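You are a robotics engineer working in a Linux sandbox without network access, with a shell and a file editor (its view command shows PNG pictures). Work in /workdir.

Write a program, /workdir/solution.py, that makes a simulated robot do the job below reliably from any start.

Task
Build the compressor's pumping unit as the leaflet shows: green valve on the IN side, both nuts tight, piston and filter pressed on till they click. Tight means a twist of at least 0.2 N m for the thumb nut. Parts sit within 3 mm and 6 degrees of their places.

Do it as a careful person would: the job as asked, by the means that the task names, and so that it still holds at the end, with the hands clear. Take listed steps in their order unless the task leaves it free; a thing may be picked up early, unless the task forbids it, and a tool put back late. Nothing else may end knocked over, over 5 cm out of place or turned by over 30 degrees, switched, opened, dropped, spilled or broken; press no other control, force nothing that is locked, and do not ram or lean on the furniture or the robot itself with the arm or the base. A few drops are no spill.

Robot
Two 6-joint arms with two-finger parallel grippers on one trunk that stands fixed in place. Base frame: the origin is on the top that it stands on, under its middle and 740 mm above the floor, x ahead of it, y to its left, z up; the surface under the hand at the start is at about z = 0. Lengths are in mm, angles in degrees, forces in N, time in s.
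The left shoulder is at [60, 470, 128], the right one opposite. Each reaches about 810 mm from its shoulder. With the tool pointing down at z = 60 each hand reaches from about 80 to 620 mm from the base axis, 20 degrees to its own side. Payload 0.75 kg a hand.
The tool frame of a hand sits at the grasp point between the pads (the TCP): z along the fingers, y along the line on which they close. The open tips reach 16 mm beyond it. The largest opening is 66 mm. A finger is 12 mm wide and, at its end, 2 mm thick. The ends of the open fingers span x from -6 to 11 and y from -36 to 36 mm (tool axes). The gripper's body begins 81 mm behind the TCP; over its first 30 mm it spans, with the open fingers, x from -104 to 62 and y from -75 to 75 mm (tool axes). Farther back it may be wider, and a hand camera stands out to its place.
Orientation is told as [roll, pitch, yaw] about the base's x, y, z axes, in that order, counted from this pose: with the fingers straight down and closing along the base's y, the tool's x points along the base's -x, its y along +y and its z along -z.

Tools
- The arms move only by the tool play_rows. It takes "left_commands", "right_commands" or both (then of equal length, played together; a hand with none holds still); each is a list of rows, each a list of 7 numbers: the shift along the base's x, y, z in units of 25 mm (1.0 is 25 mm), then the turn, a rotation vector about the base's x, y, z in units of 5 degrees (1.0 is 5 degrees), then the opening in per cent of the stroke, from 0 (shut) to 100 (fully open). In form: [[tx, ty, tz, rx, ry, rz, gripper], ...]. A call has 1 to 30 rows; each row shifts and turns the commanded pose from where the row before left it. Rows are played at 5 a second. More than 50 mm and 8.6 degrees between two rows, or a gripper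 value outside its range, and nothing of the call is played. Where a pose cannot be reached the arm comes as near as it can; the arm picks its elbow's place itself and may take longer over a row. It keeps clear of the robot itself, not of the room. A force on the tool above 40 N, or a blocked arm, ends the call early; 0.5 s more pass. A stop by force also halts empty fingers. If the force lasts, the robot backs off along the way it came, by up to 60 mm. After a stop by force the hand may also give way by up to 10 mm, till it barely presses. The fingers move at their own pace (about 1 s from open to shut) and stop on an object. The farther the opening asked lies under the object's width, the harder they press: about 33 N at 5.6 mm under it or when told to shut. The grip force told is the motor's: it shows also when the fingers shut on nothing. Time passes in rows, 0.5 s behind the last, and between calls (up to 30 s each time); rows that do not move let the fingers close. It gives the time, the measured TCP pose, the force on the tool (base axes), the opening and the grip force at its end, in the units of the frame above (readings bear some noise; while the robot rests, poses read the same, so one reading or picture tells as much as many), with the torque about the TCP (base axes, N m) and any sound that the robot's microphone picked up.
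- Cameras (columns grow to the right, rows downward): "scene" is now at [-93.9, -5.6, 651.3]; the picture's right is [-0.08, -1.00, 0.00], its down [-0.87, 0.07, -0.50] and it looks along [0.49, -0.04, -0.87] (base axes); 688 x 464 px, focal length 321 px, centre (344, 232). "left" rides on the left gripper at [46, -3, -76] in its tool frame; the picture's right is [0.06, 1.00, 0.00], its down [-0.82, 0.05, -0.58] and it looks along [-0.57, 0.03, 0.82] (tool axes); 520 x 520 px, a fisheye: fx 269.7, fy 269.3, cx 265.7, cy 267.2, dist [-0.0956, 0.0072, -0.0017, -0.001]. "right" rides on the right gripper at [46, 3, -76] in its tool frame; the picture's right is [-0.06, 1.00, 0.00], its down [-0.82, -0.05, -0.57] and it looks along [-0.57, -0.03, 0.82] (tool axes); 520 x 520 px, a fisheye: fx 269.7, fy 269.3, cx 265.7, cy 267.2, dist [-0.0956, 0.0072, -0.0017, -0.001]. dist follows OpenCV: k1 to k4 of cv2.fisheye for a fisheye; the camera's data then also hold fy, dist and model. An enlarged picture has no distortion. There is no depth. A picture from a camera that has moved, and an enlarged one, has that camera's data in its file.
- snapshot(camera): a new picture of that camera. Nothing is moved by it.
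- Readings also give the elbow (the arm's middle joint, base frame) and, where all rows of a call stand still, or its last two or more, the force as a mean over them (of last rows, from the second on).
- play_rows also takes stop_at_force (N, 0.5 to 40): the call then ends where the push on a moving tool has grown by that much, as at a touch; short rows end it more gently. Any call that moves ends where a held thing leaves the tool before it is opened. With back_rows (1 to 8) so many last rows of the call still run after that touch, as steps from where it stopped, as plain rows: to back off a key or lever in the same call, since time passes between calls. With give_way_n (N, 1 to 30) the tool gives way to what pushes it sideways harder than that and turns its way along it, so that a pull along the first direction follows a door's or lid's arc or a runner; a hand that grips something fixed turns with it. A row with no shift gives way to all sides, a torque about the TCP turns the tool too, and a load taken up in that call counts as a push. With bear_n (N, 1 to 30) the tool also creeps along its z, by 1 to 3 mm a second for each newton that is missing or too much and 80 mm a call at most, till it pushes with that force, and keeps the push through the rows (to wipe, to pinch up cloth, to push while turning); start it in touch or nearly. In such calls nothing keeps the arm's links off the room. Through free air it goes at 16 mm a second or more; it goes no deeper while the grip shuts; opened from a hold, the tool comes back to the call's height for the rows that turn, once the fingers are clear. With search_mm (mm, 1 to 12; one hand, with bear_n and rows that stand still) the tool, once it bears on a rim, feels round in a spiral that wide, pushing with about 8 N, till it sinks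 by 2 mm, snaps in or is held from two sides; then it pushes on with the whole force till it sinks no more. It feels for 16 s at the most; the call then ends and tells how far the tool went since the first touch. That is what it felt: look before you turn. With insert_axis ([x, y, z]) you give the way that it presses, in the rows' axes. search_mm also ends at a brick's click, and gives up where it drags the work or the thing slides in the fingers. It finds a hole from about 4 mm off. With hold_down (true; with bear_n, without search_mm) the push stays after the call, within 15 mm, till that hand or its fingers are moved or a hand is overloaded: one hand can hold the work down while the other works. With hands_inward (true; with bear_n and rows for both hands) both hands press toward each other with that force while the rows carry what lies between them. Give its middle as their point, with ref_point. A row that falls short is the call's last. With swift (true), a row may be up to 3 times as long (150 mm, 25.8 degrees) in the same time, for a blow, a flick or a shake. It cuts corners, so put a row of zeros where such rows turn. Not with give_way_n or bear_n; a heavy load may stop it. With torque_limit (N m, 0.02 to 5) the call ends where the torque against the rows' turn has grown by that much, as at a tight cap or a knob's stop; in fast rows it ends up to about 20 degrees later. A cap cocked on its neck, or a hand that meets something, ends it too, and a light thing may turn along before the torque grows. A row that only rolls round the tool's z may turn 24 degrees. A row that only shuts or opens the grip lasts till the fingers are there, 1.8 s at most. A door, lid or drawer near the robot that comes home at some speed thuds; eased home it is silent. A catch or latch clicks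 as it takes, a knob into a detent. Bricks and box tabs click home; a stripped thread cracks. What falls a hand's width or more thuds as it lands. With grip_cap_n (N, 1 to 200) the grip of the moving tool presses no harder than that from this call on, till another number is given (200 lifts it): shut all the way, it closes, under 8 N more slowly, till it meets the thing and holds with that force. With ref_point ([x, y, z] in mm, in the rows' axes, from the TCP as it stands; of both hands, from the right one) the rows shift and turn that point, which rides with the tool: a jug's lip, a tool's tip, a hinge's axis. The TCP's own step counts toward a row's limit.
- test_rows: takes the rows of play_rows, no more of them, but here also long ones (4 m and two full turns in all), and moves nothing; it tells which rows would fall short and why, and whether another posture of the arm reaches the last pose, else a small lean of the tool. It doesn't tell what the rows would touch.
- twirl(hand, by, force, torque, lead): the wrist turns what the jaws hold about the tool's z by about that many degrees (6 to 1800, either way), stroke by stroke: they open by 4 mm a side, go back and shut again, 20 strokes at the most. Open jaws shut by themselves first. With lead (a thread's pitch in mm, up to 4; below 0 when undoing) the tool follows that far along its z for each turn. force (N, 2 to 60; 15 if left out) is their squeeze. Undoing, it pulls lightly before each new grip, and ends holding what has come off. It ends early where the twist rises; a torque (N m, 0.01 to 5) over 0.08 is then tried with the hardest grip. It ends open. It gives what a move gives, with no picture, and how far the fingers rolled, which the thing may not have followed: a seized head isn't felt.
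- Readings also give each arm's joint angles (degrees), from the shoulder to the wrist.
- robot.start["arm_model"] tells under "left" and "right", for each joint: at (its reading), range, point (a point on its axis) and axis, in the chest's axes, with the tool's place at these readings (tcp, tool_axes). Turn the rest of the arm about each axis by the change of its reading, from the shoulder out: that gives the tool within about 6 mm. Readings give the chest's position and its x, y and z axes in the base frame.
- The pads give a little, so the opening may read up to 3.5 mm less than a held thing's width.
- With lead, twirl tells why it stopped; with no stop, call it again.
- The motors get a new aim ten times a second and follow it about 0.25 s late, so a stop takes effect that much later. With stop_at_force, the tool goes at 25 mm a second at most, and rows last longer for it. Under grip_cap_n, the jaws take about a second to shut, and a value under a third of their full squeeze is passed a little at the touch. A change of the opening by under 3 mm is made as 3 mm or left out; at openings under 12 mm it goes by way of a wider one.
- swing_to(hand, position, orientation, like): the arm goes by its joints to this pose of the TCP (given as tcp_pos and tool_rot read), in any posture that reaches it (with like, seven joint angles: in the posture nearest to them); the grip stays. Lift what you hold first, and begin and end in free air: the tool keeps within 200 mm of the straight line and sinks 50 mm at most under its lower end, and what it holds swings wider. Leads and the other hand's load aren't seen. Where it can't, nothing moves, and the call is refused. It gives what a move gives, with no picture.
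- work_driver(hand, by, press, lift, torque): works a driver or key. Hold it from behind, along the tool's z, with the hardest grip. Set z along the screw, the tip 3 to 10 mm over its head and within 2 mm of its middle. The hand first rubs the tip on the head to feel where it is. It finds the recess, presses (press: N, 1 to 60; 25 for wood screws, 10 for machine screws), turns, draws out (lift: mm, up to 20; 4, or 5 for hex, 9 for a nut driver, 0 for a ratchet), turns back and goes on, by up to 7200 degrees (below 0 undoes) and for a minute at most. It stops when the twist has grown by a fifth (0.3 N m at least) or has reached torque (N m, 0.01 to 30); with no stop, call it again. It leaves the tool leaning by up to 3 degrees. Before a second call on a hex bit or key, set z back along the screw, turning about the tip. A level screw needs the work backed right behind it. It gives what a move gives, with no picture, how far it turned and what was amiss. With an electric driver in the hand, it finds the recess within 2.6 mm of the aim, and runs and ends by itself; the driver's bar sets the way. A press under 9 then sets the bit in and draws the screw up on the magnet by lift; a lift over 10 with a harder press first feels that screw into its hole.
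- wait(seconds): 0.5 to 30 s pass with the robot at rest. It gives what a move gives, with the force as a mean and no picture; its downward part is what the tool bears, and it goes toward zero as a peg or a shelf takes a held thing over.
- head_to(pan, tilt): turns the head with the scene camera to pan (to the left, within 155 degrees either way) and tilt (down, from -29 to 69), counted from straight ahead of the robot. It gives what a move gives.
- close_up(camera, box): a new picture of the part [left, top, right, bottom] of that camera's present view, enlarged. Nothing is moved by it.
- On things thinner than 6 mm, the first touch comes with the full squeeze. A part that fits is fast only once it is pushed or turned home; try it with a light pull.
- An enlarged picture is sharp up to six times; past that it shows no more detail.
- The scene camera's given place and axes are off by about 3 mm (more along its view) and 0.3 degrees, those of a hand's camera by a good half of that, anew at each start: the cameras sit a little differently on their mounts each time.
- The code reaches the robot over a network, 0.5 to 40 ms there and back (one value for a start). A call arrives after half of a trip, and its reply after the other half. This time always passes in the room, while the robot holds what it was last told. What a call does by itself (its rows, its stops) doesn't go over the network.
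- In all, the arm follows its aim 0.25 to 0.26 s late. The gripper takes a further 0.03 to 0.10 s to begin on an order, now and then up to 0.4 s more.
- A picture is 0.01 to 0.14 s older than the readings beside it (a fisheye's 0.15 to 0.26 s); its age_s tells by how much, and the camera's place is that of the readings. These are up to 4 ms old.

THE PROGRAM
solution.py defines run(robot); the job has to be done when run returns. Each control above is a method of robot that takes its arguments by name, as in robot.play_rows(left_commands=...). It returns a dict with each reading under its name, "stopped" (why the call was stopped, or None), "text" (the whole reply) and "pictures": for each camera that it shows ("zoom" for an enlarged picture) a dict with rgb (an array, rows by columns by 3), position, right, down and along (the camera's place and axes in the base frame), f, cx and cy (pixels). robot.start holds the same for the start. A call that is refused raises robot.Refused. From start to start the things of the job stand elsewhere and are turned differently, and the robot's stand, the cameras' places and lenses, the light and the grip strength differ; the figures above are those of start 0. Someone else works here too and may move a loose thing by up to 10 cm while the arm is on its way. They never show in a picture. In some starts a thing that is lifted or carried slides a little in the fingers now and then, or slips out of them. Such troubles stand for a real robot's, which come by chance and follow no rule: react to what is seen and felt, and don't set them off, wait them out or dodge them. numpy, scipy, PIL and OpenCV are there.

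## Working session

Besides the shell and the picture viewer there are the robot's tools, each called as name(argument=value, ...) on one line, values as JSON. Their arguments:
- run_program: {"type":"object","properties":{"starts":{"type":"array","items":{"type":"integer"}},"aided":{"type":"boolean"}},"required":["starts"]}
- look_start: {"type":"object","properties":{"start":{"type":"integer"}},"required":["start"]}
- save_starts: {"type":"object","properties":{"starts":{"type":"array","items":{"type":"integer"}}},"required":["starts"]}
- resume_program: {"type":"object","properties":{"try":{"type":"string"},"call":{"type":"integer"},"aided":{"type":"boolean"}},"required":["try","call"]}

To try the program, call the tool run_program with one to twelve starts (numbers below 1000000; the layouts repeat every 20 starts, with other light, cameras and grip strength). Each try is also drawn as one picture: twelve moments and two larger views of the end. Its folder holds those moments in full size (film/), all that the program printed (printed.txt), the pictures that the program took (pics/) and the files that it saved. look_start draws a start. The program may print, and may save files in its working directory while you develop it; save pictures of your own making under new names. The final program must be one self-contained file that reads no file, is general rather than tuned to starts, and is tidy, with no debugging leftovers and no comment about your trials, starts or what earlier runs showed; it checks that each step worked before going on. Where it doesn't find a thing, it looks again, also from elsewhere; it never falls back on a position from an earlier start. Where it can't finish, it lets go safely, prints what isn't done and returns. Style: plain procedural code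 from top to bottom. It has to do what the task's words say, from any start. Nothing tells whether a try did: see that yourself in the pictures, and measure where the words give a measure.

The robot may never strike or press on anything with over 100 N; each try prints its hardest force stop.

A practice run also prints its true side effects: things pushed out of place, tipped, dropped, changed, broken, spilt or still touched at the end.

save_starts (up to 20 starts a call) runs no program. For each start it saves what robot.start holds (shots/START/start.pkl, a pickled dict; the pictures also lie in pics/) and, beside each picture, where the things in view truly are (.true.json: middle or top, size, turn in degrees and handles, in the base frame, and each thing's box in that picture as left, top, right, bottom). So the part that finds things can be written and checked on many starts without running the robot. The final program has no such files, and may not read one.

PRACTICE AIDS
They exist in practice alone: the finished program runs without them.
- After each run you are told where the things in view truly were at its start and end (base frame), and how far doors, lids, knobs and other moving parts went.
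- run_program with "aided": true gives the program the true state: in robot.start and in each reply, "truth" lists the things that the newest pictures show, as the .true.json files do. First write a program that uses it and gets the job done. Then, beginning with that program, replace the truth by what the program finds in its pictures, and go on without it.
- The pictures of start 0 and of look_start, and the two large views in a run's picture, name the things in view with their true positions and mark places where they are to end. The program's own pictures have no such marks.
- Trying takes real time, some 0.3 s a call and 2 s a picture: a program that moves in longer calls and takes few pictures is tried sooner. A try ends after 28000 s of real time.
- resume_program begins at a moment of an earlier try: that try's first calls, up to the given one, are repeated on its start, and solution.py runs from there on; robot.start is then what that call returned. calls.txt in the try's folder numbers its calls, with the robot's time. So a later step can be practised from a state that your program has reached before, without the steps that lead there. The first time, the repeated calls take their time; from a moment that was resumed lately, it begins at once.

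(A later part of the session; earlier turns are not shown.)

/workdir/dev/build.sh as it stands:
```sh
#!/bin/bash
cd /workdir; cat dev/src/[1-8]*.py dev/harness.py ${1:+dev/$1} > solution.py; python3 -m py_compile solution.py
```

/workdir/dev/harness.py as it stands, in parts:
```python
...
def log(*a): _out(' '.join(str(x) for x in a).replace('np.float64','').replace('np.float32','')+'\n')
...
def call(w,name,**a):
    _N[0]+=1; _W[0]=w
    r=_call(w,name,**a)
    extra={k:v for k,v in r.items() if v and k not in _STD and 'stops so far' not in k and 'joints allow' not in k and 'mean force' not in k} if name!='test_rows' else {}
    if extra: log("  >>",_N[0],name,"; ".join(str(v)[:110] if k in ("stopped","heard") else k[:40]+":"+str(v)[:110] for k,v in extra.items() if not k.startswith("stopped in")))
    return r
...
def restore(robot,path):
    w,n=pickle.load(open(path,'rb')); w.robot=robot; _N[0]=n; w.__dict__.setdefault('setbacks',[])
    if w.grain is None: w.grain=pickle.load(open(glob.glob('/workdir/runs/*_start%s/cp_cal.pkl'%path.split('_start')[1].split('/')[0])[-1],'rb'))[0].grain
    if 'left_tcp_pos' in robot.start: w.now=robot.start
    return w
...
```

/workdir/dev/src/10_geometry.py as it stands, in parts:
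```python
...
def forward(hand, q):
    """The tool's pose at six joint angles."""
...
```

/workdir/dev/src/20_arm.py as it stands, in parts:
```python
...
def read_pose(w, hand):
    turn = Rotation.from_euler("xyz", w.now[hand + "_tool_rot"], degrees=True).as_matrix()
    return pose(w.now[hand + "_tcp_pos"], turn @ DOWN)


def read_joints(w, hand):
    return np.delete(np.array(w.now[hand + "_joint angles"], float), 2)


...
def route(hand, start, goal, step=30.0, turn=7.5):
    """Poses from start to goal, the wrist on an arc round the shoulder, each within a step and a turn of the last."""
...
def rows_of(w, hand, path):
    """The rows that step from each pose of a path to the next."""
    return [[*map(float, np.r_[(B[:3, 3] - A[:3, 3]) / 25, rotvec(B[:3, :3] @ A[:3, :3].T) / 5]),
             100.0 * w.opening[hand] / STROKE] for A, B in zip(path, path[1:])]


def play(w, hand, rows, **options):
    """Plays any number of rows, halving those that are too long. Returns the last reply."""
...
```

```bash
cd /workdir; cat dev/src/30_cameras.py dev/src/40_shapes.py
```

```text
# ---------------------------------------------------------------- cameras

MAP_CORNER, MAP_SIZE = np.array([-130, -620]), (740, 1240)


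def view_of(w, camera, picture):
    """A picture with its camera's true pose."""
    u, _, v = np.linalg.svd(np.column_stack([picture[k] for k in ("right", "down", "along")]))
    given = pose(picture["position"], u @ v)
    view = SimpleNamespace(rgb=picture["rgb"], given=given, pose=given, dist=picture.get("dist"),
                           focal=np.array([picture["f"], picture.get("fy", picture["f"])]),
                           centre=np.array([picture["cx"], picture["cy"]]) - 0.5, hand=None)
    if camera in SIDE:
        view.hand, view.joints, view.opening = camera, read_joints(w, camera), w.now[camera + "_opening"]
        w.camera_on_tool.setdefault(camera, inv(read_pose(w, camera)) @ given)
        view.read_tool = given @ inv(w.camera_on_tool[camera])
        set_true_pose(w, view)
    else:
        view.pose = tweaked(given, w.error["scene"])
    return view


def set_true_pose(w, view):
    error = w.error[view.hand]
    fix = correction(view.hand, view.joints, error)
    view.pose, view.tool = fix @ view.given @ screw(error[12:]), fix @ view.read_tool


def project(view, points):
    p = (np.asarray(points, float) - view.pose[:3, 3]) @ view.pose[:3, :3]
    if view.dist is None:
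        return view.centre + view.focal * p[..., :2] / np.maximum(p[..., 2:], 1e-3)
    r = norm(p[..., :2], axis=-1, keepdims=True) + 1e-9
    theta = np.arctan2(r, p[..., 2:])
    bent = theta * np.polyval([*view.dist[::-1], 1], np.minimum(theta, 1.3) ** 2)
    return view.centre + view.focal * p[..., :2] * bent / r


def in_picture(view, pixels, margin=2):
    height, width = view.rgb.shape[:2]
    inside = np.all((pixels >= margin) & (pixels <= np.array([width, height]) - 1 - margin), axis=-1)
    if view.dist is not None:
        inside &= norm(pixels - view.centre, axis=-1) < 252 - margin
    return inside


def snapshot(w, camera):
    w.wide[camera] = view_of(w, camera, call(w, "snapshot", camera=camera)["pictures"][camera])
    return w.wide[camera]


def wide_view(w, camera):
    """The camera's whole view as it stands now, without a new picture."""
    view = SimpleNamespace(**vars(w.wide[camera]))
    if camera in SIDE:
        view.pose = true_pose(w, camera) @ w.camera_on_tool[camera] @ screw(w.error[camera][12:])
    return view


def close_up(w, camera, points, margin=0.0):
    """An enlarged picture that takes in these points and a margin of pixels round them."""
    view = wide_view(w, camera)
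    pixels, size = project(view, points), np.array(view.rgb.shape[1::-1])
    if camera in SIDE:
        offset = pixels - view.centre
        pixels = view.centre + unit(offset) * np.minimum(norm(offset, axis=1, keepdims=True), 200)
    low = np.clip(pixels.min(0) - margin, 0, size - 20)
    high = np.clip(pixels.max(0) + margin, low + 20, size)
    reply = call(w, "close_up", camera=camera, box=[int(v) for v in (*low, *high)])
    return view_of(w, camera, reply["pictures"]["zoom"])


def flatten(views):
    """Lays pictures from one place onto the bench, all as bright as the first; a pixel is a mm, rows run along x."""
    x, y = np.meshgrid(*(MAP_CORNER[k] + np.arange(MAP_SIZE[k]) for k in (0, 1)), indexing="ij")
    grid = np.dstack([x, y, 0 * x])
    rgb, seen = np.zeros((*MAP_SIZE, 3), np.float32), np.zeros(MAP_SIZE, bool)
    for view in views:
        pixels = project(view, grid).astype(np.float32)
        inside, image = in_picture(view, pixels), cv2.remap(view.rgb, pixels, None, cv2.INTER_LINEAR)
        gain = np.median((rgb[inside & seen] + 1) / (image[inside & seen] + 1.0), axis=0) if seen.any() else 1
        rgb[inside] = gain * image[inside]
        seen |= inside
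    eye = views[0].pose[:3, 3]
    if views[0].hand:
        seen &= np.hypot(x - eye[0], y - eye[1]) < 1.3 * eye[2]
    return SimpleNamespace(rgb=rgb, seen=seen, eye=eye)


def bench_tiles(w):
    """The head camera's whole view and enlarged tiles that cover the bench."""
    view = snapshot(w, "scene")
    outline = project(view, [[x, y, 0] for x in (-90, 570) for y in (-540, 540)])
    size = np.array(view.rgb.shape[1::-1])
    low, high = np.maximum(outline.min(0), 0), np.minimum(outline.max(0), size)
    tile = (high - low) / [3, 2]
    tiles = [view]
    for cell in np.ndindex(3, 2):
        box = [*np.maximum(low + tile * cell - 3, 0), *np.minimum(low + tile * cell + tile + 3, size)]
        reply = call(w, "close_up", camera="scene", box=[int(v) for v in box])
        tiles.append(view_of(w, "scene", reply["pictures"]["zoom"]))
    return tiles


# ---------------------------------------------------------------- calibration on the wood's grain

ERROR_SPREAD = np.array([2, 0.7, 0.7, 3, 2, 3] + [4, 4, 4, 0.4, 0.4, 0.5] + [1.5, 1.5, 3, 0.2, 0.2, 0.2])


def blur(image, sigma):
    return cv2.GaussianBlur(image, (0, 0), sigma)


def tones(rgb):
    """Log brightness, redness against blue, and greenness against both."""
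    r, g, b = np.moveaxis(np.log(rgb.astype(np.float32) + 4), -1, 0)
    return np.dstack([(r + g + b) / 3, r - b, g - (r + b) / 2])


def wood_tone(tone, seen):
    light = seen & (tone[..., 0] > np.median(tone[seen, 0]) - 0.5)
    return np.median(tone[light], axis=0)


def grain(flat):
    """The fine pattern of the bare wood in a flattened picture, and where that wood is."""
    tone = tones(flat.rgb)
    off = blur(tone, 1.5) - wood_tone(tone, flat.seen)
    wood = flat.seen & (off[..., 0] > -0.8) & (abs(off[..., 1]) < 0.2) & (abs(off[..., 2]) < 0.08)
    wood = cv2.erode(wood.astype(np.uint8), np.ones((7, 7))).astype(np.float32)
    fine, coarse = (blur(tone[..., 0] * wood, s) / (blur(wood, s) + 1e-3) for s in (1.5, 6))
    return np.clip(fine - coarse, -0.08, 0.08) * wood, wood


def grain_matches(w, view, reach):
    """Pairs of bench points: where a patch seems to lie in the view, and where it lies on the map."""
    (pattern, wood), (known, known_wood) = grain(flatten([view])), w.grain
    half, pairs = 28, []
    for i in range(half + reach, MAP_SIZE[0] - half - reach, 20):
        for j in range(half + reach, MAP_SIZE[1] - half - reach, 20):
            patch = np.s_[i - half:i + half + 1, j - half:j + half + 1]
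            if wood[patch].mean() < 0.6 or known_wood[patch].mean() < 0.6:
                continue
            area = known[i - half - reach:i + half + reach + 1, j - half - reach:j + half + reach + 1]
            score = cv2.matchTemplate(area, pattern[patch], cv2.TM_CCOEFF_NORMED)
            a, b = np.unravel_index(score.argmax(), score.shape)
            if score[a, b] > 0.4 and 0 < min(a, b) and max(a, b) < 2 * reach:
                shift = [a + peak_offset(*score[a - 1:a + 2, b]), b + peak_offset(*score[a, b - 1:b + 2])]
                pairs.append([[i, j], np.add([i, j], shift) - reach])
    return np.array(pairs, float).reshape(-1, 2, 2) + MAP_CORNER


def peak_offset(before, at, after):
    return 0.5 * (before - after) / np.minimum(before - 2 * at + after, -1e-9)


def bench_points(eye, points, tweak):
    """Where the rays from an eye to points on the bench land after a tweak of its pose."""
    rays, origin = (points - eye) @ rot(tweak[3:]).T, eye + tweak[:3]
    return (origin - rays * origin[2] / rays[:, 2:])[:, :2]


def tweaked(T, tweak):
    return pose(T[:3, 3] + tweak[:3], rot(tweak[3:]) @ T[:3, :3])


def locate_camera(w, view, reaches):
    """A sighting: a hand camera's pose by the grain, and how it hangs on the head camera's. Or None."""
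    moved = SimpleNamespace(**vars(view))
    for reach in reaches:
        pairs = grain_matches(w, moved, reach)
        if len(pairs) < 15:
            return None
        eye, points = moved.pose[:3, 3], np.column_stack([pairs[:, 0], np.zeros(len(pairs))])

        def misses(tweak):
            return ((bench_points(eye, points, tweak) - pairs[:, 1]) * [1, 0.5]).ravel()

        fit = least_squares(misses, np.zeros(6), loss="soft_l1")
        fit = least_squares(misses, fit.x, loss="cauchy", f_scale=1.0 if reach > 10 else 0.3)
        moved.pose = tweaked(moved.pose, fit.x)
    if np.median(abs(fit.fun)) > 0.4:
        return None
    own, head = (np.column_stack([(bench_points(e, points, 0.01 * k) - points[:, :2]).ravel() for k in np.eye(6)])
                 for e in (eye, w.wide["scene"].pose[:3, 3]))
    return SimpleNamespace(view=view, found=moved.pose, by_head=np.linalg.lstsq(own, head)[0])


def error_misses(w, hand, error, head_tweak=np.zeros(6), newest=1.0):
    """How badly a set of errors explains an arm's sightings, in standard deviations."""
    out = [error / ERROR_SPREAD]
    for sighting in w.sightings[hand]:
        T = correction(hand, sighting.view.joints, error) @ sighting.view.given @ screw(error[12:])
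        miss = np.r_[T[:3, 3] - sighting.found[:3, 3], rotvec(T[:3, :3] @ sighting.found[:3, :3].T)]
        weight = newest if sighting is w.sightings[hand][-1] else 1.0
        out.append(weight * (miss - sighting.by_head @ head_tweak) / np.repeat([0.35, 0.08], 3))
    if hand in w.mount:
        out.append((error[12:15] - w.mount[hand]) / 0.02)
    return np.concatenate(out)


def sight(w, hand):
    """Takes a wide picture, improves the arm's calibration by it, and returns it."""
    view = snapshot(w, hand)
    sighting = locate_camera(w, view, (36, 6, 3) if len(w.sightings[hand]) < 4 else (8, 3))
    if sighting:
        w.sightings[hand].append(sighting)
        w.error[hand] = least_squares(lambda error: error_misses(w, hand, error, newest=2.0), w.error[hand],
                                      loss="soft_l1", f_scale=3, max_nfev=8).x
        set_true_pose(w, view)
    return view


def fit_head_camera(w, tiles):
    """Fits the head camera's own error together with both arms', and redraws the map."""
    def misses(x):
        return np.r_[error_misses(w, "left", x[:18], x[36:]), error_misses(w, "right", x[18:36], x[36:]),
                     x[36:] / np.repeat([3.0, 0.3], 3)]

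    x = least_squares(misses, np.r_[w.error["left"], w.error["right"], np.zeros(6)], loss="soft_l1",
                      f_scale=3, max_nfev=10).x
    w.error.update(left=x[:18], right=x[18:36], scene=x[36:])
    for sighting in w.sightings["left"] + w.sightings["right"]:
        sighting.found = tweaked(sighting.found, sighting.by_head @ x[36:])
    for tile in tiles:
        tile.pose = tweaked(tile.given, x[36:])
    w.grain = grain(flatten(tiles))


# ---------------------------------------------------------------- shapes
# A part's frame stands at the middle of its foot, z up, x along its length. A shape has convex
# lumps (as corners and as planes), rims (edges that show in pictures) and round walls.

STUD_X, STUD_TOP, DECK, ROD_TOP, POCKET_X = 34.0, 162.0, 66.0, 86.6, 11.5
BLOCK, PITCH, NUT_TRAVEL = (35.0, 17.0), 1.0, 6.5
TIGHT, SEATED, WRIST_FRICTION = 0.2, 0.12, 0.04  # N m


def contour(radius, z, x=0.0, straight=(0.0, 0.0), corners=48):
    """A closed polygon: a circle, or a rectangle with round corners."""
    a = (np.arange(corners + 1) + 0.5) * 2 * np.pi / corners
    ring = np.column_stack([np.cos(a), np.sin(a)])
    return np.column_stack([radius * ring + np.sign(ring) * straight + [x, 0], np.full(len(a), z)])


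def trace(polygon, count=None):
    """Evenly spaced points along a polygon, each followed by its direction."""
    along = np.r_[0, np.cumsum(norm(np.diff(polygon, axis=0), axis=1))]
    count = count or int(np.clip(along[-1] / 1.5, 16, 90))
    marks = (np.arange(count) + 0.5) / count * along[-1]
    before, at, after = (np.column_stack([np.interp(marks + d, along, c) for c in np.transpose(polygon)])
                         for d in (-0.3, 0, 0.3))
    return np.hstack([at, unit(after - before)])


def rim(radius, z, x=0.0, straight=(0.0, 0.0)):
    return trace(contour(radius, z, x, straight))


def pair(radius, z, x=STUD_X):
    return np.vstack([rim(radius, z, -x), rim(radius, z, x)])


def prism(radius, low, high, x=0.0, straight=(0.0, 0.0)):
    return np.vstack([contour(radius, z, x, straight, 20) for z in (low, high)])


def box(xs, ys, zs):
    return np.array([[x, y, z] for z in zs for x in xs for y in ys], float)


def hull(corners):
    """The planes of a convex lump, as rows of outward normal and offset."""
    return np.unique(ConvexHull(corners).equations.round(5), axis=0)


def shape(height, width, grip, lumps, rims, walls=(), length=None):
    """grip is the height at which the fingers take the part."""
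    return SimpleNamespace(height=height, width=width, length=length or width, round=length is None, grip=grip,
                           lumps=lumps, solids=[hull(lump) for lump in lumps], rims=np.vstack(rims), walls=walls)


def cylinder(radius, height, grip, rims):
    return shape(height, 2 * radius, grip, [prism(radius, 0, height)], rims + [rim(radius, 0.8)],
                 [(radius, 1, height - 1.5, 0)])


def block(height, grip, rims, lumps=(), walls=()):
    return shape(height, 52.0, grip, [prism(9, 0, height, straight=BLOCK), *lumps],
                 rims + [rim(9, 0.6, straight=BLOCK)], walls, length=88.0)


VALVE = cylinder(8, 20, 14, [rim(2, 20), rim(5.5, 20), rim(7, 20), rim(8, 19)])
SHAPES = {
    "crankcase": shape(DECK, 100.0, 0,
                       [prism(9, 0, 7, straight=(64, 41)), prism(16, 0, DECK, straight=(42, 20)),
                        prism(5, 50, ROD_TOP), prism(3, 50, STUD_TOP, -STUD_X), prism(3, 50, STUD_TOP, STUD_X),
                        box((-15, 15), (30, 70), (18, 50))],
                       [rim(15.7, DECK, straight=(42, 20)), rim(19.4, DECK), rim(3.2, ROD_TOP), pair(2.0, STUD_TOP),
                        rim(9, 6.6, straight=(64, 41))],
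                       [(5, DECK, ROD_TOP - 3, 0), (3, DECK, STUD_TOP - 2, -STUD_X), (3, DECK, STUD_TOP - 2, STUD_X)],
                       length=146.0),
    "piston": cylinder(15.65, 28, 16, [rim(14.1, 28)] + [rim(15.65, z) for z in (26.5, 23.3, 21.85, 19.3, 17.85)]),
    "liner": cylinder(19, 50, 36, [rim(16, 48.8), rim(17.1, 50), rim(18, 50), rim(19, 49)]),
    "finned cylinder": block(46, 30, [rim(8.5, 46, straight=BLOCK), rim(20.8, 46), rim(19.5, 44.7), pair(5.1, 46),
                                      pair(3.6, 44.5)]),
    "valve plate": block(10, 5, [rim(8.4, 10, straight=BLOCK), pair(9.2, 10, POCKET_X), pair(4.6, 10)]),
    "green valve": VALVE,
    "red valve": VALVE,
    "head": block(24, 12, [rim(7, 24, straight=BLOCK), rim(9, 22, straight=BLOCK), pair(4.7, 24), pair(3.6, 23),
                           rim(3.4, 36), rim(4.8, 36), rim(6, 24.1)], [prism(6, 20, 36)], [(6, 24, 34, 0)]),
    "spacer": cylinder(8, 8, 4, [rim(4.55, 8), rim(7.4, 8), rim(8, 7.4)]),
    "nut": cylinder(13, 13, 6, [rim(3.3, 12), rim(4.4, 13), rim(12.4, 13), rim(13, 12.4)]),
    "filter": shape(44, 30.0, 26, [prism(15, 0, 41), prism(13, 36, 44)],
                    [rim(7.7, 0), rim(15, 0.8), rim(15, 14), rim(15.5, 36), rim(13.1, 44)],
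                    [(15, 1, 14, 0), (14.8, 14, 36, 0), (15.5, 36, 41, 0)]),
}

# A finger's cross-sections in the tool's frame: z, x from and to, and y from and to beyond the opening.
FINGER = [(16.0, -1.8, 8.1, 0.0, 2.15), (-38.0, -21.2, 21.1, 5.4, 19.4), (-54.0, -26.0, 30.0, 6.0, 27.0),
          (-81.0, -26.0, 31.0, 4.0, 27.0)]
PALM = [box((-28, 34), (-75, 75), (-80, -112)), box((-108, -28), (-24, 24), (-95, -140)),
        box((34, 62), (-14, 14), (-81, -111)), box((38, 54), (-14, 14), (-70, -81)),
        box((-36, 36), (-36, 36), (-112, -240))]


def finger_corners(section, opening, side):
    z, *span = section
    return box(span[:2], side * (opening / 2 + np.array(span[2:])), [z])


def finger_lumps(opening):
    return [np.vstack([finger_corners(a, opening, side), finger_corners(b, opening, side)])
            for side in (-1, 1) for a, b in zip(FINGER, FINGER[1:])]


def placed_solids(solids, T):
    return [planes @ inv(T) for planes in solids]


def hidden(points, eye, solids, grow):
    """Which points the solids, grown by so much, hide from the eye."""
    out = np.zeros(len(points), bool)
    for planes in solids:
        here = points @ planes[:, :3].T + planes[:, 3] - grow
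        there = planes[:, :3] @ eye + planes[:, 3] - grow
        t = here / (here - there + 1e-12)
        enter = np.where(here > 0, np.where(there > 0, 2.0, t), 0.0).max(1)
        leave = np.where((here <= 0) & (there > 0), t, 1.0).min(1)
        out |= (leave - enter) * norm(eye - points, axis=1) > (3.0 if grow < 0 else 0.0)
    return out
```

```bash
cd /workdir; cat dev/src/50_edges.py dev/src/55_calibrate.py dev/src/57_finding.py
```

```text
# ---------------------------------------------------------------- fitting shapes to a picture's edges


def visible_edges(view, things, blockers=()):
    """Points and directions of the edges of (shape, pose) pairs that the view shows."""
    eye, edges, solids = view.pose[:3, 3], [], []
    for part, T in things:
        lines, local_eye = [part.rims], apply(inv(T), eye)
        for radius, low, high, x in part.walls:
            dx, dy = local_eye[:2] - [x, 0]
            spread = np.arccos(min(1.0, radius / np.hypot(dx, dy)))
            for a in np.arctan2(dy, dx) + np.array([-spread, spread]) if spread > 0.8 else []:
                ends = np.array([[x + radius * np.cos(a), radius * np.sin(a), z] for z in (low, high)])
                lines.append(trace(ends, int(np.clip((high - low) / 3, 3, 25))))
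        lines = np.vstack(lines)
        edges.append(np.hstack([apply(T, lines[:, :3]), lines[:, 3:] @ T[:3, :3].T]))
        solids += placed_solids(part.solids, T)
    edges = np.vstack(edges)
    fingers = [hull(apply(view.tool, lump)) for lump in finger_lumps(view.opening)] if view.hand else []
    points = edges[:, :3]
    clear = ~hidden(points, eye, solids, -0.4) & ~hidden(points, eye, [*blockers, *fingers], 1.0)
    return edges[clear & in_picture(view, project(view, points), 6)]


def edge_profiles(view, edges, frame, reach):
    """Edge strength across each edge, by half pixels, and how a screw in the frame moves the edge."""
    if not hasattr(view, "smooth"):
        image = view.rgb.astype(np.float32)
        view.smooth, view.level = blur(image, 0.9), blur(image.mean(2), 3) + 15
    points = edges[:, :3]
    pixels = project(view, points)
    along = unit(project(view, points + 0.1 * edges[:, 3:]) - pixels)
    across = along[:, ::-1] * [1, -1]
    slope = np.column_stack([
        ((project(view, apply(frame @ screw(0.05 * k) @ inv(frame), points)) - pixels) * across).sum(1) / 0.05
        for k in np.eye(6)])
    offsets = np.arange(-2 * reach - 1, 2 * reach + 2) / 2
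    grid = (pixels[:, None] + offsets[:, None] * across[:, None]).astype(np.float32)
    colour = np.mean([cv2.remap(view.smooth, grid + np.float32(d * along[:, None]), None, cv2.INTER_LINEAR,
                                borderMode=cv2.BORDER_REPLICATE) for d in (-1.5, 0, 1.5)], axis=0)
    level = cv2.remap(view.level, grid, None, cv2.INTER_LINEAR, borderMode=cv2.BORDER_REPLICATE)
    return norm(colour[:, 2:] - colour[:, :-2], axis=2) / level[:, 1:-1], slope


def edge_peaks(strength):
    """The strength, from 0 to 1, of the local peaks in each profile, and where they lie in pixels."""
    before, at, after = strength[:, :-2], strength[:, 1:-1], strength[:, 2:]
    peak = np.where((at > before) & (at >= after), np.clip((at - 0.025) / 0.1, 0, 1) ** 0.5, 0)
    middle = at.shape[1] // 2
    return peak, (np.arange(at.shape[1]) - middle + np.clip(peak_offset(before, at, after), -1, 1)) / 2


def fit_edges(view, edges, frame, spread):
    """Moves the edges by a screw in the frame, of about this spread, till they lie on the picture's.

    Returns the motion and the share of the edges that the picture confirms."""
    if len(edges) < 20:
        return np.eye(4), 0.0
    spread, x = np.asarray(spread, float) + 1e-6, np.zeros(6)
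    scale = np.median(norm(project(view, edges[:, :3] + view.pose[:3, 0]) - project(view, edges[:, :3]), axis=1))
    rows, random = np.arange(len(edges)), np.random.default_rng(0)

    def measure(reach):
        T = frame @ screw(x) @ inv(frame)
        moved = np.hstack([apply(T, edges[:, :3]), edges[:, 3:] @ T[:3, :3].T])
        strength, slope = edge_profiles(view, moved, frame, reach)
        return *edge_peaks(strength), slope

    widest = np.percentile(norm(measure(2)[2] * spread, axis=1), 90)
    for share, softness in ((1.3, 0.3), (0.5, 0.22), (0.2, 0.15)):
        peak, _, slope = measure(int(np.clip(3 * share * widest, 6, 90)))
        sigma = 2 * max(softness * scale, 0.12 * share * widest, 0.8)
        field = np.minimum(gaussian_filter1d(peak, sigma, mode="constant") * sigma * 2.5, 1.0)
        trials = np.vstack([np.zeros(6), random.normal(size=(2500, 6)) * spread * share])
        index = np.rint(2 * trials @ slope.T).astype(int) + field.shape[1] // 2
        score = field[rows, np.clip(index, 0, field.shape[1] - 1)].mean(1)
        x = x + trials[np.argmax(score - 0.004 * (((x + trials) / spread) ** 2).sum(1))]
    for gate in np.maximum(np.array([0.5, 0.35, 0.25, 0.2, 0.2]) * scale, [2.0, 1.5, 1.2, 1.0, 1.0]):
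        peak, where, slope = measure(int(3 * gate) + 2)
        pull = peak * np.exp(-0.5 * (where / gate) ** 2)
        best = pull.argmax(1)
        weight, miss = pull[rows, best], where[rows, best]
        normal = slope.T * weight / (2 * gate) ** 2
        x = x + np.linalg.solve(normal @ slope + np.diag(spread ** -2), normal @ miss - x / spread ** 2)
    return frame @ screw(x) @ inv(frame), float(np.mean(weight > 0.25))


def refit(view, kind, T, frame, spread, blockers=()):
    """Fits a part to a view from near its supposed pose, then from farther off. Returns the edges' share and the pose."""
    fits = []
    for widening in (1, 3):
        found = T
        for scale in (widening, 0.35):
            edges = visible_edges(view, [(SHAPES[kind], found)], blockers)
            motion, share = fit_edges(view, edges, frame, scale * np.array(spread))
            found = motion @ found
        fits.append((share - 0.02 * widening, found))
        if share > 0.85:
            break
    share, found = max(fits, key=lambda fit: fit[0])
    keep(view, visible_edges(view, [(SHAPES[kind], found)], blockers)); log('  fit', kind, (found - T)[:3, 3], rotvec(found[:3, :3] @ T[:3, :3].T), [round(f[0], 2) for f in fits], len(edges))  #D
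    return share, found


# ---------------------------------------------------------------- calibration

TOUR = [((280, 330, 200), 0, 0), ((290, 150, 230), -90, 20), ((170, 210, 200), -150, 0),
        ((230, 70, 230), -60, -10), ((250, 290, 130), 20, 0)]


def park_pose(hand):
    return tool_pose([260, 470 * SIDE[hand], 290], 0)


def measure_mount(w, hand):
    """Finds the camera's place on the hand from the outline of the open fingers."""
    edges = []
    for side in (-1, 1):
        tip, root = (finger_corners(section, w.now[hand + "_opening"], side) for section in FINGER[:2])
        upper = tip + 0.55 * (root - tip)
        edges += [trace([upper[3], tip[3]], 25), trace([tip[2], tip[0]], 14), trace([tip[0], upper[0]], 25)]
    edges = np.vstack(edges)
    view = close_up(w, hand, apply(true_pose(w, hand), edges[edges[:, 2] > 2, :3]), 8)
    view.pose = inv(view.tool) @ view.pose
    motion, share = fit_edges(view, edges[in_picture(view, project(view, edges[:, :3]), 6)], np.eye(4),
                              [2, 2, 3, 0, 0, 0])
    if share > 0.85:
        w.mount[hand] = w.error[hand][12:15] - motion[:3, 3] @ view.pose[:3, :3]


def calibrate(w):
    """Maps the bench, then has each hand look at it from several postures. Returns the map's tiles."""
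    for hand in SIDE:
        move(w, hand, park_pose(hand))
    call(w, "head_to", pan=0, tilt=62)
    tiles = bench_tiles(w)
    w.grain = grain(flatten(tiles))
    for hand, s in SIDE.items():
        for (x, y, z), yaw, lean in TOUR:
            move(w, hand, *(tool_pose([x, s * y, h], s * yaw, lean) for h in (max(z, 210), z)), rest=2)
            sight(w, hand)
            if hand not in w.mount and len(w.sightings[hand]) >= 3:
                measure_mount(w, hand)
        move(w, hand, shifted(true_pose(w, hand), 100 * UP), park_pose(hand))
    fit_head_camera(w, tiles)
    return tiles


def new_world(robot):
    w = SimpleNamespace(robot=robot, now=robot.start, opening={hand: STROKE for hand in SIDE},
                        error={"left": np.zeros(18), "right": np.zeros(18), "scene": np.zeros(6)},
                        turning={hand: np.zeros(6) for hand in SIDE},
                        sightings={hand: [] for hand in SIDE}, mount={}, camera_on_tool={}, wide={},
                        grain=None, parts=[], crankcase=None, inlet_side=0, easel=[], clutter=np.zeros(MAP_SIZE, bool),
                        refuted=[], setbacks=[], clicks=0)
    for camera, picture in robot.start["pictures"].items():
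        w.wide[camera] = view_of(w, camera, picture)
    return w


# ---------------------------------------------------------------- finding things by colour and outline

COATS = {"crankcase": [("blue", lump) for lump in SHAPES["crankcase"].lumps[:2]],
         "piston": [("grey", prism(15.65, 0, 26)), ("white", prism(15, 26, 28))],
         "head": [("grey", prism(9, 0, 22, straight=BLOCK)), ("white", prism(8, 22, 24, straight=BLOCK))],
         "filter": [("black", prism(15, 0, 14)), ("gold", prism(15, 14, 36)), ("black", prism(15, 36, 43))],
         **{kind: [(colour, SHAPES[kind].lumps[0])] for kind, colour in (
             ("liner", "grey"), ("finned cylinder", "black"), ("valve plate", "gold"), ("spacer", "black"),
             ("nut", "gold"))},
         **{colour + " valve": [(colour, prism(8, 0, 19.5)), ("white", prism(5.2, 19.5, 20))]
            for colour in ("green", "red")}}


def colours(flat):
    """How surely, from 0 to 1, each pixel of a flattened picture has each colour, judged against the wood near it."""
    tone = blur(tones(flat.rgb), 0.7)
    ground = usual = wood_tone(tone, flat.seen)
    for tolerance in ([1.2, 0.22, 0.08], [0.5, 0.1, 0.05]):
        wood = (flat.seen & np.all(abs(tone - ground) < tolerance, axis=2)).astype(np.float32)[..., None]
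        sums = cv2.resize(np.dstack([tone * wood, wood]), None, fx=0.1, fy=0.1, interpolation=cv2.INTER_AREA)
        sums = cv2.resize(blur(sums, 3.5) + 0.01 * blur(sums, 15), MAP_SIZE[::-1]) + 1e-4 * np.r_[usual, 1]
        ground = sums[..., :3] / sums[..., 3:]
    light, red, green = np.moveaxis(tone - ground, -1, 0)

    def ramp(value, low, high):
        return (np.clip((value - low) / (high - low), 0, 1) * flat.seen).astype(np.float32)

    plain = ramp(abs(green), 0.3, 0.2) * ramp(red, -0.8, -0.65)
    black = ramp(light + red, -0.4, -0.8) * ramp(red, 0.4, 0.2) * plain
    return {"black": black, "grey": np.maximum(black, ramp(red, -0.04, -0.13) * plain),
            "white": ramp(red, -0.08, -0.18) * ramp(light, -0.6, -0.35) * plain,
            "gold": ramp(red, 0.25, 0.45) * ramp(green, 0.03, 0.1),
            "blue": ramp(red, -0.55, -0.75) * ramp(green, 0.3, 0.2),
            "green": ramp(green, 0.12, 0.3) * ramp(red, 0.5, 0.25),
            "red": ramp(green, -0.1, -0.25) * ramp(red, 0.2, 0.5)}


def disc(radius):
    return cv2.getStructuringElement(cv2.MORPH_ELLIPSE, (2 * int(radius) + 1,) * 2)


def cast(eye, lump):
    """The corners of a lump as the eye sees them against the bench."""
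    return bench_points(eye, np.minimum(lump, [np.inf, np.inf, eye[2] - 15]), np.zeros(6))


def fill(image, points, value):
    cv2.fillConvexPoly(image, cv2.convexHull(np.rint(16 * points[:, ::-1]).astype(np.int32)), value, shift=4)


def blank(paints, eye, lumps, margin):
    """Wipes out what these lumps cover."""
    covered = np.zeros(MAP_SIZE, np.uint8)
    for lump in lumps:
        fill(covered, cast(eye, lump) - MAP_CORNER, 1)
    covered = cv2.dilate(covered, disc(margin)) > 0
    for paint in paints.values():
        paint[covered] = 0


def blobs(paints, least):
    """The pixels of each patch that has any of these colours and at least this area."""
    mask = cv2.morphologyEx((np.max(paints, axis=0) > 0.5).astype(np.uint8), cv2.MORPH_CLOSE, disc(1))
    count, labels, stats, _ = cv2.connectedComponentsWithStats(cv2.morphologyEx(mask, cv2.MORPH_OPEN, disc(2)))
    return [np.argwhere(labels[top:top + height, left:left + width] == k) + [top, left]
            for k, (left, top, width, height, area) in enumerate(stats) if k and area >= least]


def resting(kind, x, y, heading, tip=0):
    """A part's pose on the bench with its middle over x, y: standing, or tipped about its y axis."""
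    form, R = SHAPES[kind], rot([0, 0, heading]) @ rot([0, tip, 0])
    lowest = (np.vstack(form.lumps) @ R[2]).min()
    return pose([x, y, -lowest] - R[:, 2] * [form.height / 2, form.height / 2, 0], R)


def lumps_at(kind, T):
    return [apply(T, lump) for lump in SHAPES[kind].lumps]


def middle_of(kind, T):
    return apply(T, [0, 0, SHAPES[kind].height / 2])


def overlap(paints, eye, kind, T, reach):
    """Slides a part's picture over the colours, up to reach. Returns the best overlap and the pose there."""
    coats = sorted(((colour, apply(T, lump)) for colour, lump in COATS[kind]),
                   key=lambda coat: -norm(coat[1].mean(0) - eye))
    outlines = [cast(eye, lump) - MAP_CORNER for _, lump in coats]
    low = np.floor(np.vstack(outlines).min(0)).astype(int) - 7
    size = np.ceil(np.vstack(outlines).max(0)).astype(int) + 8 - low
    drawn = np.zeros(size, np.uint8)
    for k, points in enumerate(outlines):
        fill(drawn, points - low, k + 1)
    cells = np.ix_(*(np.clip(np.arange(-reach, size[k] + reach) + low[k], 0, MAP_SIZE[k] - 1) for k in (0, 1)))
    near = [paints[colour][cells] for colour, _ in coats]
    halo = (cv2.dilate(drawn, disc(6)) > 0) & (drawn == 0)
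    hits = sum(cv2.matchTemplate(paint, np.float32(drawn == k + 1), cv2.TM_CCORR) for k, paint in enumerate(near))
    score = hits / (np.sum(drawn > 0) + 2 * cv2.matchTemplate(np.max(near, axis=0), np.float32(halo), cv2.TM_CCORR))
    shift = np.array(np.unravel_index(score.argmax(), score.shape)) - reach
    return score.max(), shifted(T, np.r_[shift * (1 - middle_of(kind, T)[2] / eye[2]), 0])


def match(paints, eye, kind, blob, tip):
    """The best overlap of a standing or tipped part with a patch, and the pose that gives it."""
    form = SHAPES[kind]
    x, y = eye[:2] + (blob.mean(0) + MAP_CORNER - eye[:2]) * (1 - form.height / 2 / eye[2])
    reach = int(np.clip((np.ptp(blob, axis=0).max() - form.width) / 2, 6, 50))
    turns = tip or not form.round
    _, T = max((overlap(paints, eye, kind, resting(kind, x, y, heading, tip), reach)
                for heading in (range(0, 360 if tip else 180, 15) if turns else [0])), key=lambda tried: tried[0])
    middle = pose(middle_of(kind, T))
    return max((overlap(paints, eye, kind, middle @ screw([0, 0, 0, 0, 0, by]) @ inv(middle) @ T, 3)
                for by in (range(-9, 10, 3) if turns else [0])), key=lambda tried: tried[0])


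def edge_fit(views, kind, T, blockers=()):
    """Fits a part on the bench to the edges in the view that shows it best. Returns its pose and their share."""
    form, corners = SHAPES[kind], np.vstack(lumps_at(kind, T))
    view = max(views, key=lambda view: in_picture(view, project(view, corners), 6).mean() * view.focal[0] ** 0.4)
    turns = not (form.round and abs(T[2, 2]) > 0.9)
    for spread in ([4, 4, 0.5, 0, 0, 4 * turns], [1, 1, 0.5, 0, 0, turns]):
        edges = visible_edges(view, [(form, T)], blockers)
        motion, share = fit_edges(view, edges, pose(middle_of(kind, T)), spread)
        T = motion @ T
    return T, share


def guesses(views, paints, kind, least):
    """Poses in which a part fits both the colours and the edges, each with how well it does."""
    eye, area = views[0].pose[:3, 3], SHAPES[kind].width * SHAPES[kind].length
    for blob in blobs([paints[colour] for colour, _ in COATS[kind]], 0.35 * area):
        for tip in (0, 90)[:1 + SHAPES[kind].round] if len(blob) < 5 * area + 8000 else ():
            score, T = match(paints, eye, kind, blob, tip)
            if score > least:
                T, share = edge_fit(views, kind, T)
                yield SimpleNamespace(kind=kind, pose=T, place="bench", score=score, share=share,
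                                      merit=score + share - 0.1 * (tip and kind != "filter"))


def identify(views, paints, wanted, refuted=()):
    """Finds parts of the wanted kinds, the surest first, and wipes them out of the colours.

    A guess counts for less where a closer look has refuted the like."""
    eye, wanted, found = views[0].pose[:3, 3], list(wanted), []
    for least in (1.55, 1.35):
        candidates = [guess for kind in set(wanted) for guess in guesses(views, paints, kind, 0.5)]
        for guess in candidates:
            guess.merit -= 0.2 * sum(kind == guess.kind and norm((T - guess.pose)[:3, 2:] * [20, 1]) < 10
                                     for kind, T in refuted)
        for part in sorted(candidates, key=lambda guess: -guess.merit):
            unclaimed = overlap(paints, eye, part.kind, part.pose, 3)[0] > part.score - 0.12
            if part.kind in wanted and unclaimed and part.share > 0.7 and part.merit > least:
                wanted.remove(part.kind)
                found.append(part)
                blank(paints, eye, lumps_at(part.kind, part.pose), 2)
    return found


def easel_lumps(paints):
    """The leaning leaflet as steps, from its lower edge: the longest straight front of white on the far side."""
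    white = cv2.morphologyEx(np.uint8(paints["white"] > 0.5), cv2.MORPH_CLOSE, disc(4))
    fronts = np.argwhere(white[1:] > white[:-1])
    x, y = (fronts[fronts[:, 0] > MAP_SIZE[0] / 2] + MAP_CORNER).T
    lines = [(np.convolve(np.bincount(np.int32(x - slope * y), minlength=9), np.ones(3), "same"), slope)
             for slope in np.linspace(-0.3, 0.3, 121)]
    votes, slope = max(lines, key=lambda line: line[0].max())
    if votes.max() < 150:
        return []
    on_line = y[abs(x - slope * y - votes.argmax() - 0.5) < 2.5]
    middle = np.argmax(np.convolve(np.bincount(on_line - MAP_CORNER[1], minlength=MAP_SIZE[1]), np.ones(415), "same"))
    middle += MAP_CORNER[1]
    T = pose([votes.argmax() + slope * middle, middle, 0], rot([0, 0, -np.degrees(np.arctan(slope))]))
    return [apply(T, box((z / 2 - 9, 200), (-218, 218), (0, z + 10))) for z in range(0, 270, 10)]


def robot_lumps():
    """The arms' feet and the mast, which leans back."""
    foot = [prism(108, 0, 22), prism(68, 0, 150), box((-200, 0), (-68, 68), (0, 75))]
    return [lump + shoulder(hand) * [1, 1, 0] for hand in SIDE for lump in foot] + [
        prism(50, 0, 45), prism(38, 0, 105), prism(22, 0, 200, -12), prism(22, 0, 300, -42), prism(22, 0, 450, -75)]
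```

```bash
cd /workdir; ls dev/exp*.py; cat dev/expF.py; cat dev/expE.py; ls runs | tail -22; tail -40 runs/049*/log.txt | cut -c1-170
```

```text
dev/exp1.py
dev/exp10.py
dev/exp11.py
dev/exp12.py
dev/exp13.py
dev/exp14.py
dev/exp15.py
dev/exp16.py
dev/exp17.py
dev/exp18.py
dev/exp19.py
dev/exp2.py
dev/exp20.py
dev/exp3.py
dev/exp4.py
dev/exp5.py
dev/exp6.py
dev/exp7.py
dev/exp8.py
dev/exp9.py
dev/expF.py
def run(robot):
    w=restore(robot,'/workdir/runs/045_start51/cp_1.pkl'); h='left'; w.opening[h]=43
    def jog(dq,n=1):
        q=read_joints(w,h); return play(w,h,rows_of(w,h,[forward(h,q+np.array(dq)*k) for k in range(n+1)]))
    def goto(q):
        for k in range(4):
            x=play(w,h,rows_of(w,h,[read_pose(w,h)]+route(h,read_pose(w,h),forward(h,np.array(q,float)),20)))
            if not x['stopped']: return k
        return 9
    def show(t,x): print(t,'t%.0f'%x['clock'],read_joints(w,h),x[h+'_ft_force'],x[h+'_ft_torque'],(x['stopped'] or '')[:17],x.get('heard') or '')
    x=jog([0,-1.5,0,0,0,0],4); show('a',x)
    for k in range(3): show('wait',call(w,'wait',seconds=3))
    for q1 in (0,15,30,40,47,80-20,0,40):
        a=goto([read_joints(w,h)[0],15,55,0,90,0]); goto([q1,15,55,0,90,0]); b=goto([q1,41,42 if q1==60 else 50,0,85,0])
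        show('%d%d'%(a,b),jog([0,-1.5,0,0,0,0],8))
039_start55
039_start56
039_start58
039_start59
040_start49
041_start49
042_start58
043_start58
044_start58
045_start44
045_start49
045_start50
045_start51
045_start54
045_start57
045_start58
045_start60
045_start66
046_start51
047_start51
048_start51
049_start51
  >> 100 play_rows stopped in row 4 (left hand): the force on the tool passed its limit at 40 N (the readings are from after the 
## a t189 [ 40.3  41.7  55.1  15.1  73.3 -50.4] [-0.4, -0.1, -3.6] [-0.04, -0.01, 0.04] stopped in row 4  
## wait t193 [ 40.3  41.8  55.2  15.1  73.4 -50.4] [-1.7, 0.7, -4.1] [-0.02, -0.01, -0.01]  
## wait t196 [ 40.3  41.8  55.2  15.   73.4 -50.4] [-1.2, 1.1, -4.6] [0.0, 0.01, 0.04]  
## wait t200 [ 40.3  41.9  55.3  15.   73.4 -50.4] [-2.7, 0.4, -4.3] [-0.01, -0.02, 0.04]  
  >> 104 play_rows stopped in row 4 (left hand): the force on the tool passed its limit at 40 N (the readings are from after the 
  >> 105 play_rows stopped in row 4 (left hand): the force on the tool passed its limit at 40 N (the readings are from after the 
  >> 106 play_rows stopped in row 4 (left hand): the force on the tool passed its limit at 40 N (the readings are from after the 
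## 30 t216 [ 0.  27.4 54.9  0.3 82.7 -0.2] [2.8, 0.1, -10.8] [-0.02, -0.17, 0.01]  
## 00 t225 [15.1 27.2 55.7 -0.2 82.3 -0.1] [3.4, -0.8, -9.1] [-0.06, -0.06, 0.01]  
## 00 t234 [29.9 27.3 55.3 -0.2 82.3  0. ] [3.1, -2.1, -9.5] [-0.09, -0.13, -0.06]  
## 00 t242 [39.9 27.4 55.2 -0.2 82.2 -0.1] [3.2, -3.1, -8.8] [0.04, -0.03, -0.01]  
## 00 t250 [47.  26.7 56.2  0.  81.8 -0.1] [5.8, -6.5, -6.8] [0.17, 0.3, 0.0]  
## 00 t258 [59.8 26.5 48.6  0.1 81.5 -0.2] [6.0, -9.0, -3.7] [0.17, 0.17, -0.04]  
## 00 t271 [ 0.1 27.9 54.7  0.  82.7  0. ] [2.9, 0.0, -10.3] [-0.04, -0.21, 0.01]  
## 00 t282 [39.8 28.3 54.1  0.1 82.9 -0.3] [3.5, -2.3, -9.7] [-0.22, -0.12, -0.03]  cat: dev/expE.py: No such file or directory
```

```bash
cd /workdir; cat > dev/expF.py <<'EOF'
def run(robot):
    w=restore(robot,'/workdir/runs/045_start51/cp_1.pkl'); h='left'; w.opening[h]=43
    def jog(dq,n=1):
        q=read_joints(w,h); return play(w,h,rows_of(w,h,[forward(h,q+np.array(dq)*k) for k in range(n+1)]))
    def goto(q):
        for k in range(3):
            x=play(w,h,rows_of(w,h,[read_pose(w,h)]+route(h,read_pose(w,h),forward(h,np.array(q,float)),20)))
            if not x['stopped']: return k
        return 9
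    def show(t,x): log(t,'t%.0f'%x['clock'],read_joints(w,h),x[h+'_ft_force'],(x['stopped'] or '')[:17])
    show('pre',jog([0,0,-0.6,0,0,0],2))
    show('lift',jog([0,-1.5,-0.3,0,0,0],8))
    for q2,q3,q5 in ((42,52,73),(48,42,80),(52,34,85)):
        for mode in ('lower','raise','lower','raise'):
            goto([0,q2-16,q3,0,q5,0]); show('  there',jog([0,2,0,0,0,0],7))
            show('  elbow',jog([0,0,0.8 if mode=='lower' else -0.8,0,0,0],2)); call(w,'wait',seconds=2)
            x=jog([0,-1.5,0 if mode=='lower' else -0.3,0,0,0],8); show(mode,x)
            if x['stopped']:
                jog([0,0,-0.6,0,0,0],2); show('   rescue',jog([0,-1.5,-0.3,0,0,0],8))
EOF
dev/build.sh expF.py
```

```text
(no output)
```

resume_program(try="045_start51", call=108)

```text
start 51: the program ran to its end; ended at 353 s after 105 calls; force stops 63, the hardest at 47 N; side effects: pump barrel is still touched; pump barrel does not stay where it was left; picture: runs/050_start51/film.png
truly, at the start (base frame, mm): cylinder liner middle [142.0, 114.0, 25.0], turned -6.0 degrees; finned cylinder middle [464.0, 52.0, 23.0], turned 95.0 degrees; valve plate middle [425.0, 331.0, 5.0], turned 81.0 degrees; inlet valve middle [337.0, -331.0, 10.0], turned -173.0 degrees; outlet valve middle [354.0, 197.0, 10.0], turned 37.0 degrees; cylinder head middle [146.0, -101.0, 18.0], turned -177.0 degrees; black spacer middle [458.0, 154.0, 4.0], turned 8.0 degrees; black spacer middle [362.0, -142.0, 4.0], turned -73.0 degrees; piston middle [309.0, 320.0, 14.0], turned 167.0 degrees; thumb nut middle [247.0, -207.0, 7.0], turned 170.0 degrees; thumb nut middle [388.0, -244.0, 7.0], turned -6.0 degrees; intake filter middle [268.0, -93.0, 15.0], turned 163.0 degrees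; pump crankcase middle [330.0, 30.0, 81.0], turned -90.0 degrees; leaflet middle [666.0, 52.0, 133.0], turned -89.0 degrees
truly, at the end (base frame, mm): cylinder liner middle [320.0, 30.0, 87.0], turned 39.0 degrees; finned cylinder middle [648.0, 470.0, 48.0], turned -177.0 degrees; valve plate middle [425.0, 331.0, 5.0], turned 81.0 degrees; inlet valve middle [337.0, -331.0, 10.0], turned -173.0 degrees; outlet valve middle [354.0, 197.0, 10.0], turned 37.0 degrees; cylinder head middle [146.0, -101.0, 18.0], turned -177.0 degrees; black spacer middle [458.0, 154.0, 4.0], turned 8.0 degrees; black spacer middle [362.0, -142.0, 4.0], turned -73.0 degrees; piston middle [320.0, 30.0, 86.0], turned 121.0 degrees; thumb nut middle [247.0, -207.0, 7.0], turned 170.0 degrees; thumb nut middle [388.0, -244.0, 7.0], turned -6.0 degrees; intake filter middle [268.0, -93.0, 15.0], turned 163.0 degrees; regulator bonnet middle [405.0, 670.0, 32.0], turned -90.0 degrees; leaflet middle [687.0, 53.0, 133.0], turned -93.0 degrees; valve plunger middle [380.0, 800.0, 25.0], turned -90.0 degrees; wooden stand middle [290.0, 725.0, 11.0], turned -90.0 degrees
```

```bash
cd /workdir; grep -v ">>" runs/050*/log.txt | cut -c1-120 | head -48
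```

```text
pre t188 [ 40.1  42.1  55.6  15.5  72.4 -50.6] [-0.1, 0.0, -10.5] 
lift t190 [ 40.2  42.3  52.6  15.2  73.1 -50.4] [-0.2, 0.2, -3.2] stopped in row 6 
  there t199 [ 0.5 38.3 54.8 -0.8 72.1  0.2] [-1.2, 0.9, -2.7] 
  elbow t200 [ 0.5 38.4 56.4 -0.8 71.8  0.2] [1.6, -0.1, -3.8] 
lower t204 [ 0.5 29.1 56.3 -0.8 72.1  0.2] [3.5, -0.3, -10.8] 
  there t207 [ 0.1 36.5 54.  -0.2 72.1  0.4] [-2.0, 0.3, -3.9] 
  elbow t208 [ 0.2 36.6 53.2 -0.2 72.1  0.4] [-12.6, 0.3, -9.0] 
raise t213 [ 0.2 36.3 50.2 -0.2 72.6  0.4] [-0.7, 0.2, -4.6] stopped in row 7 
   rescue t216 [ 0.2 36.3 46.9 -0.2 73.3  0.4] [3.9, 0.0, -2.5] stopped in row 7 
  there t222 [ 0.1 46.9 53.2 -0.2 72.4  0.4] [-15.0, 1.0, 7.9] 
  elbow t223 [ 0.1 46.5 53.9 -0.2 71.7  0.3] [2.9, 0.5, 13.9] 
lower t227 [ 0.1 45.4 55.8 -0.2 71.7  0.6] [2.9, -0.4, 0.6] stopped in row 7 
   rescue t230 [ 0.1 45.7 53.5 -0.2 71.8  0.6] [2.0, 0.0, -3.1] stopped in row 7 
  there t235 [ 0.1 44.5 58.7 -0.2 69.3  0.6] [2.4, -0.6, 1.6] stopped in row 4 
  elbow t236 [ 0.1 44.6 57.8 -0.2 69.7  0.6] [-12.0, -0.5, -7.5] 
raise t241 [ 0.1 44.8 55.  -0.2 70.6  0.6] [-0.4, 0.5, -3.1] stopped in row 7 
   rescue t243 [ 0.1 45.3 52.4 -0.2 70.9  0.6] [0.7, -0.8, -2.4] stopped in row 7 
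  there t250 [ 0.1 49.1 53.2  0.  73.7  0.2] [5.6, 0.1, 3.3] stopped in row 7 
  elbow t251 [ 0.  48.5 54.4  0.1 73.1  0.8] [17.2, -0.2, 6.9] 
lower t255 [ 0.  48.  55.   0.1 74.1  0.3] [5.0, -0.2, -1.2] stopped in row 7 
   rescue t258 [ 0.  48.3 52.8  0.1 74.1  0.3] [1.7, 0.5, -2.9] stopped in row 7 
  there t264 [-0.1 48.4 54.5  0.4 74.8 -0.1] [4.1, -0.5, 1.7] stopped in row 4 
  elbow t265 [-0.1 48.9 52.5  0.4 75.4  0. ] [-13.6, -0.3, -5.8] 
raise t269 [-0.1 49.1 49.7  0.4 76.1  0. ] [1.3, 0.8, -3.8] stopped in row 7 
   rescue t272 [-0.1 49.7 46.7  0.4 76.8  0. ] [0.7, -1.3, -3.5] stopped in row 7 
  there t277 [-0.1 49.5 52.3  0.7 74.9 -0.7] [5.2, 0.0, 3.1] stopped in row 5 
  elbow t278 [-0.2 49.2 53.   0.7 74.5 -0.3] [18.2, 0.1, 5.8] 
lower t282 [-0.2 48.5 54.1  0.7 75.  -0.7] [3.4, 1.2, -1.1] stopped in row 6 
   rescue t285 [-0.2 48.8 51.7  0.7 75.1 -0.7] [2.1, -0.5, -3.1] stopped in row 7 
  there t291 [-0.2 48.8 53.7  0.8 75.1 -0.9] [4.4, -0.6, 2.2] stopped in row 4 
  elbow t292 [-0.2 49.5 51.5  0.8 75.9 -0.9] [-10.0, -0.2, -5.7] 
raise t296 [-0.2 49.6 49.5  0.8 76.4 -0.9] [2.7, 0.1, -2.1] stopped in row 7 
   rescue t299 [-0.2 50.2 47.2  0.8 76.6 -0.9] [1.1, -0.4, -2.6] stopped in row 6 
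  there t304 [-0.2 50.7 50.2  0.8 76.6 -1. ] [4.2, -0.3, 1.8] stopped in row 5 
  elbow t305 [-0.2 50.7 50.1  0.8 76.9 -0.9] [1.4, 0.2, 1.4] 
lower t310 [-0.2 50.4 50.6  0.8 77.2 -0.8] [4.1, -0.1, 1.3] stopped in row 6 
   rescue t312 [-0.2 50.7 48.6  0.8 77.1 -1. ] [3.0, 0.1, -2.0] stopped in row 6 
  there t318 [-0.3 50.2 51.   0.9 77.1 -1.1] [4.7, -0.4, 1.5] stopped in row 5 
  elbow t319 [-0.3 50.9 48.5  0.9 78.  -1.1] [-16.8, 0.4, -6.8] 
raise t323 [-0.3 51.2 46.8  0.9 78.3 -1.1] [1.7, -0.1, -2.4] stopped in row 6 
   rescue t326 [-0.2 51.8 44.   0.9 78.4 -1.1] [0.9, 0.6, -3.9] stopped in row 7 
  there t332 [-0.2 51.3 49.   0.9 77.2 -1.1] [6.6, -0.9, 1.1] stopped in row 5 
  elbow t332 [-0.2 51.2 49.2  0.9 77.1 -1.1] [15.8, -0.1, 6.2] 
lower t337 [-0.2 50.6 50.1  0.9 77.8 -1.1] [2.6, 0.2, 0.0] stopped in row 7 
   rescue t339 [-0.2 50.9 47.8  0.9 77.9 -1.1] [2.0, 0.4, -3.1] stopped in row 6 
  there t345 [-0.3 50.7 50.1  0.9 78.  -1.3] [5.9, 0.5, 3.2] stopped in row 4 
  elbow t346 [-0.3 51.2 48.   0.9 78.8 -1.3] [-13.0, -0.7, -5.6] 
raise t350 [-0.3 51.6 45.8  0.9 79.1 -1.3] [1.8, 0.0, -1.9] stopped in row 7 
```

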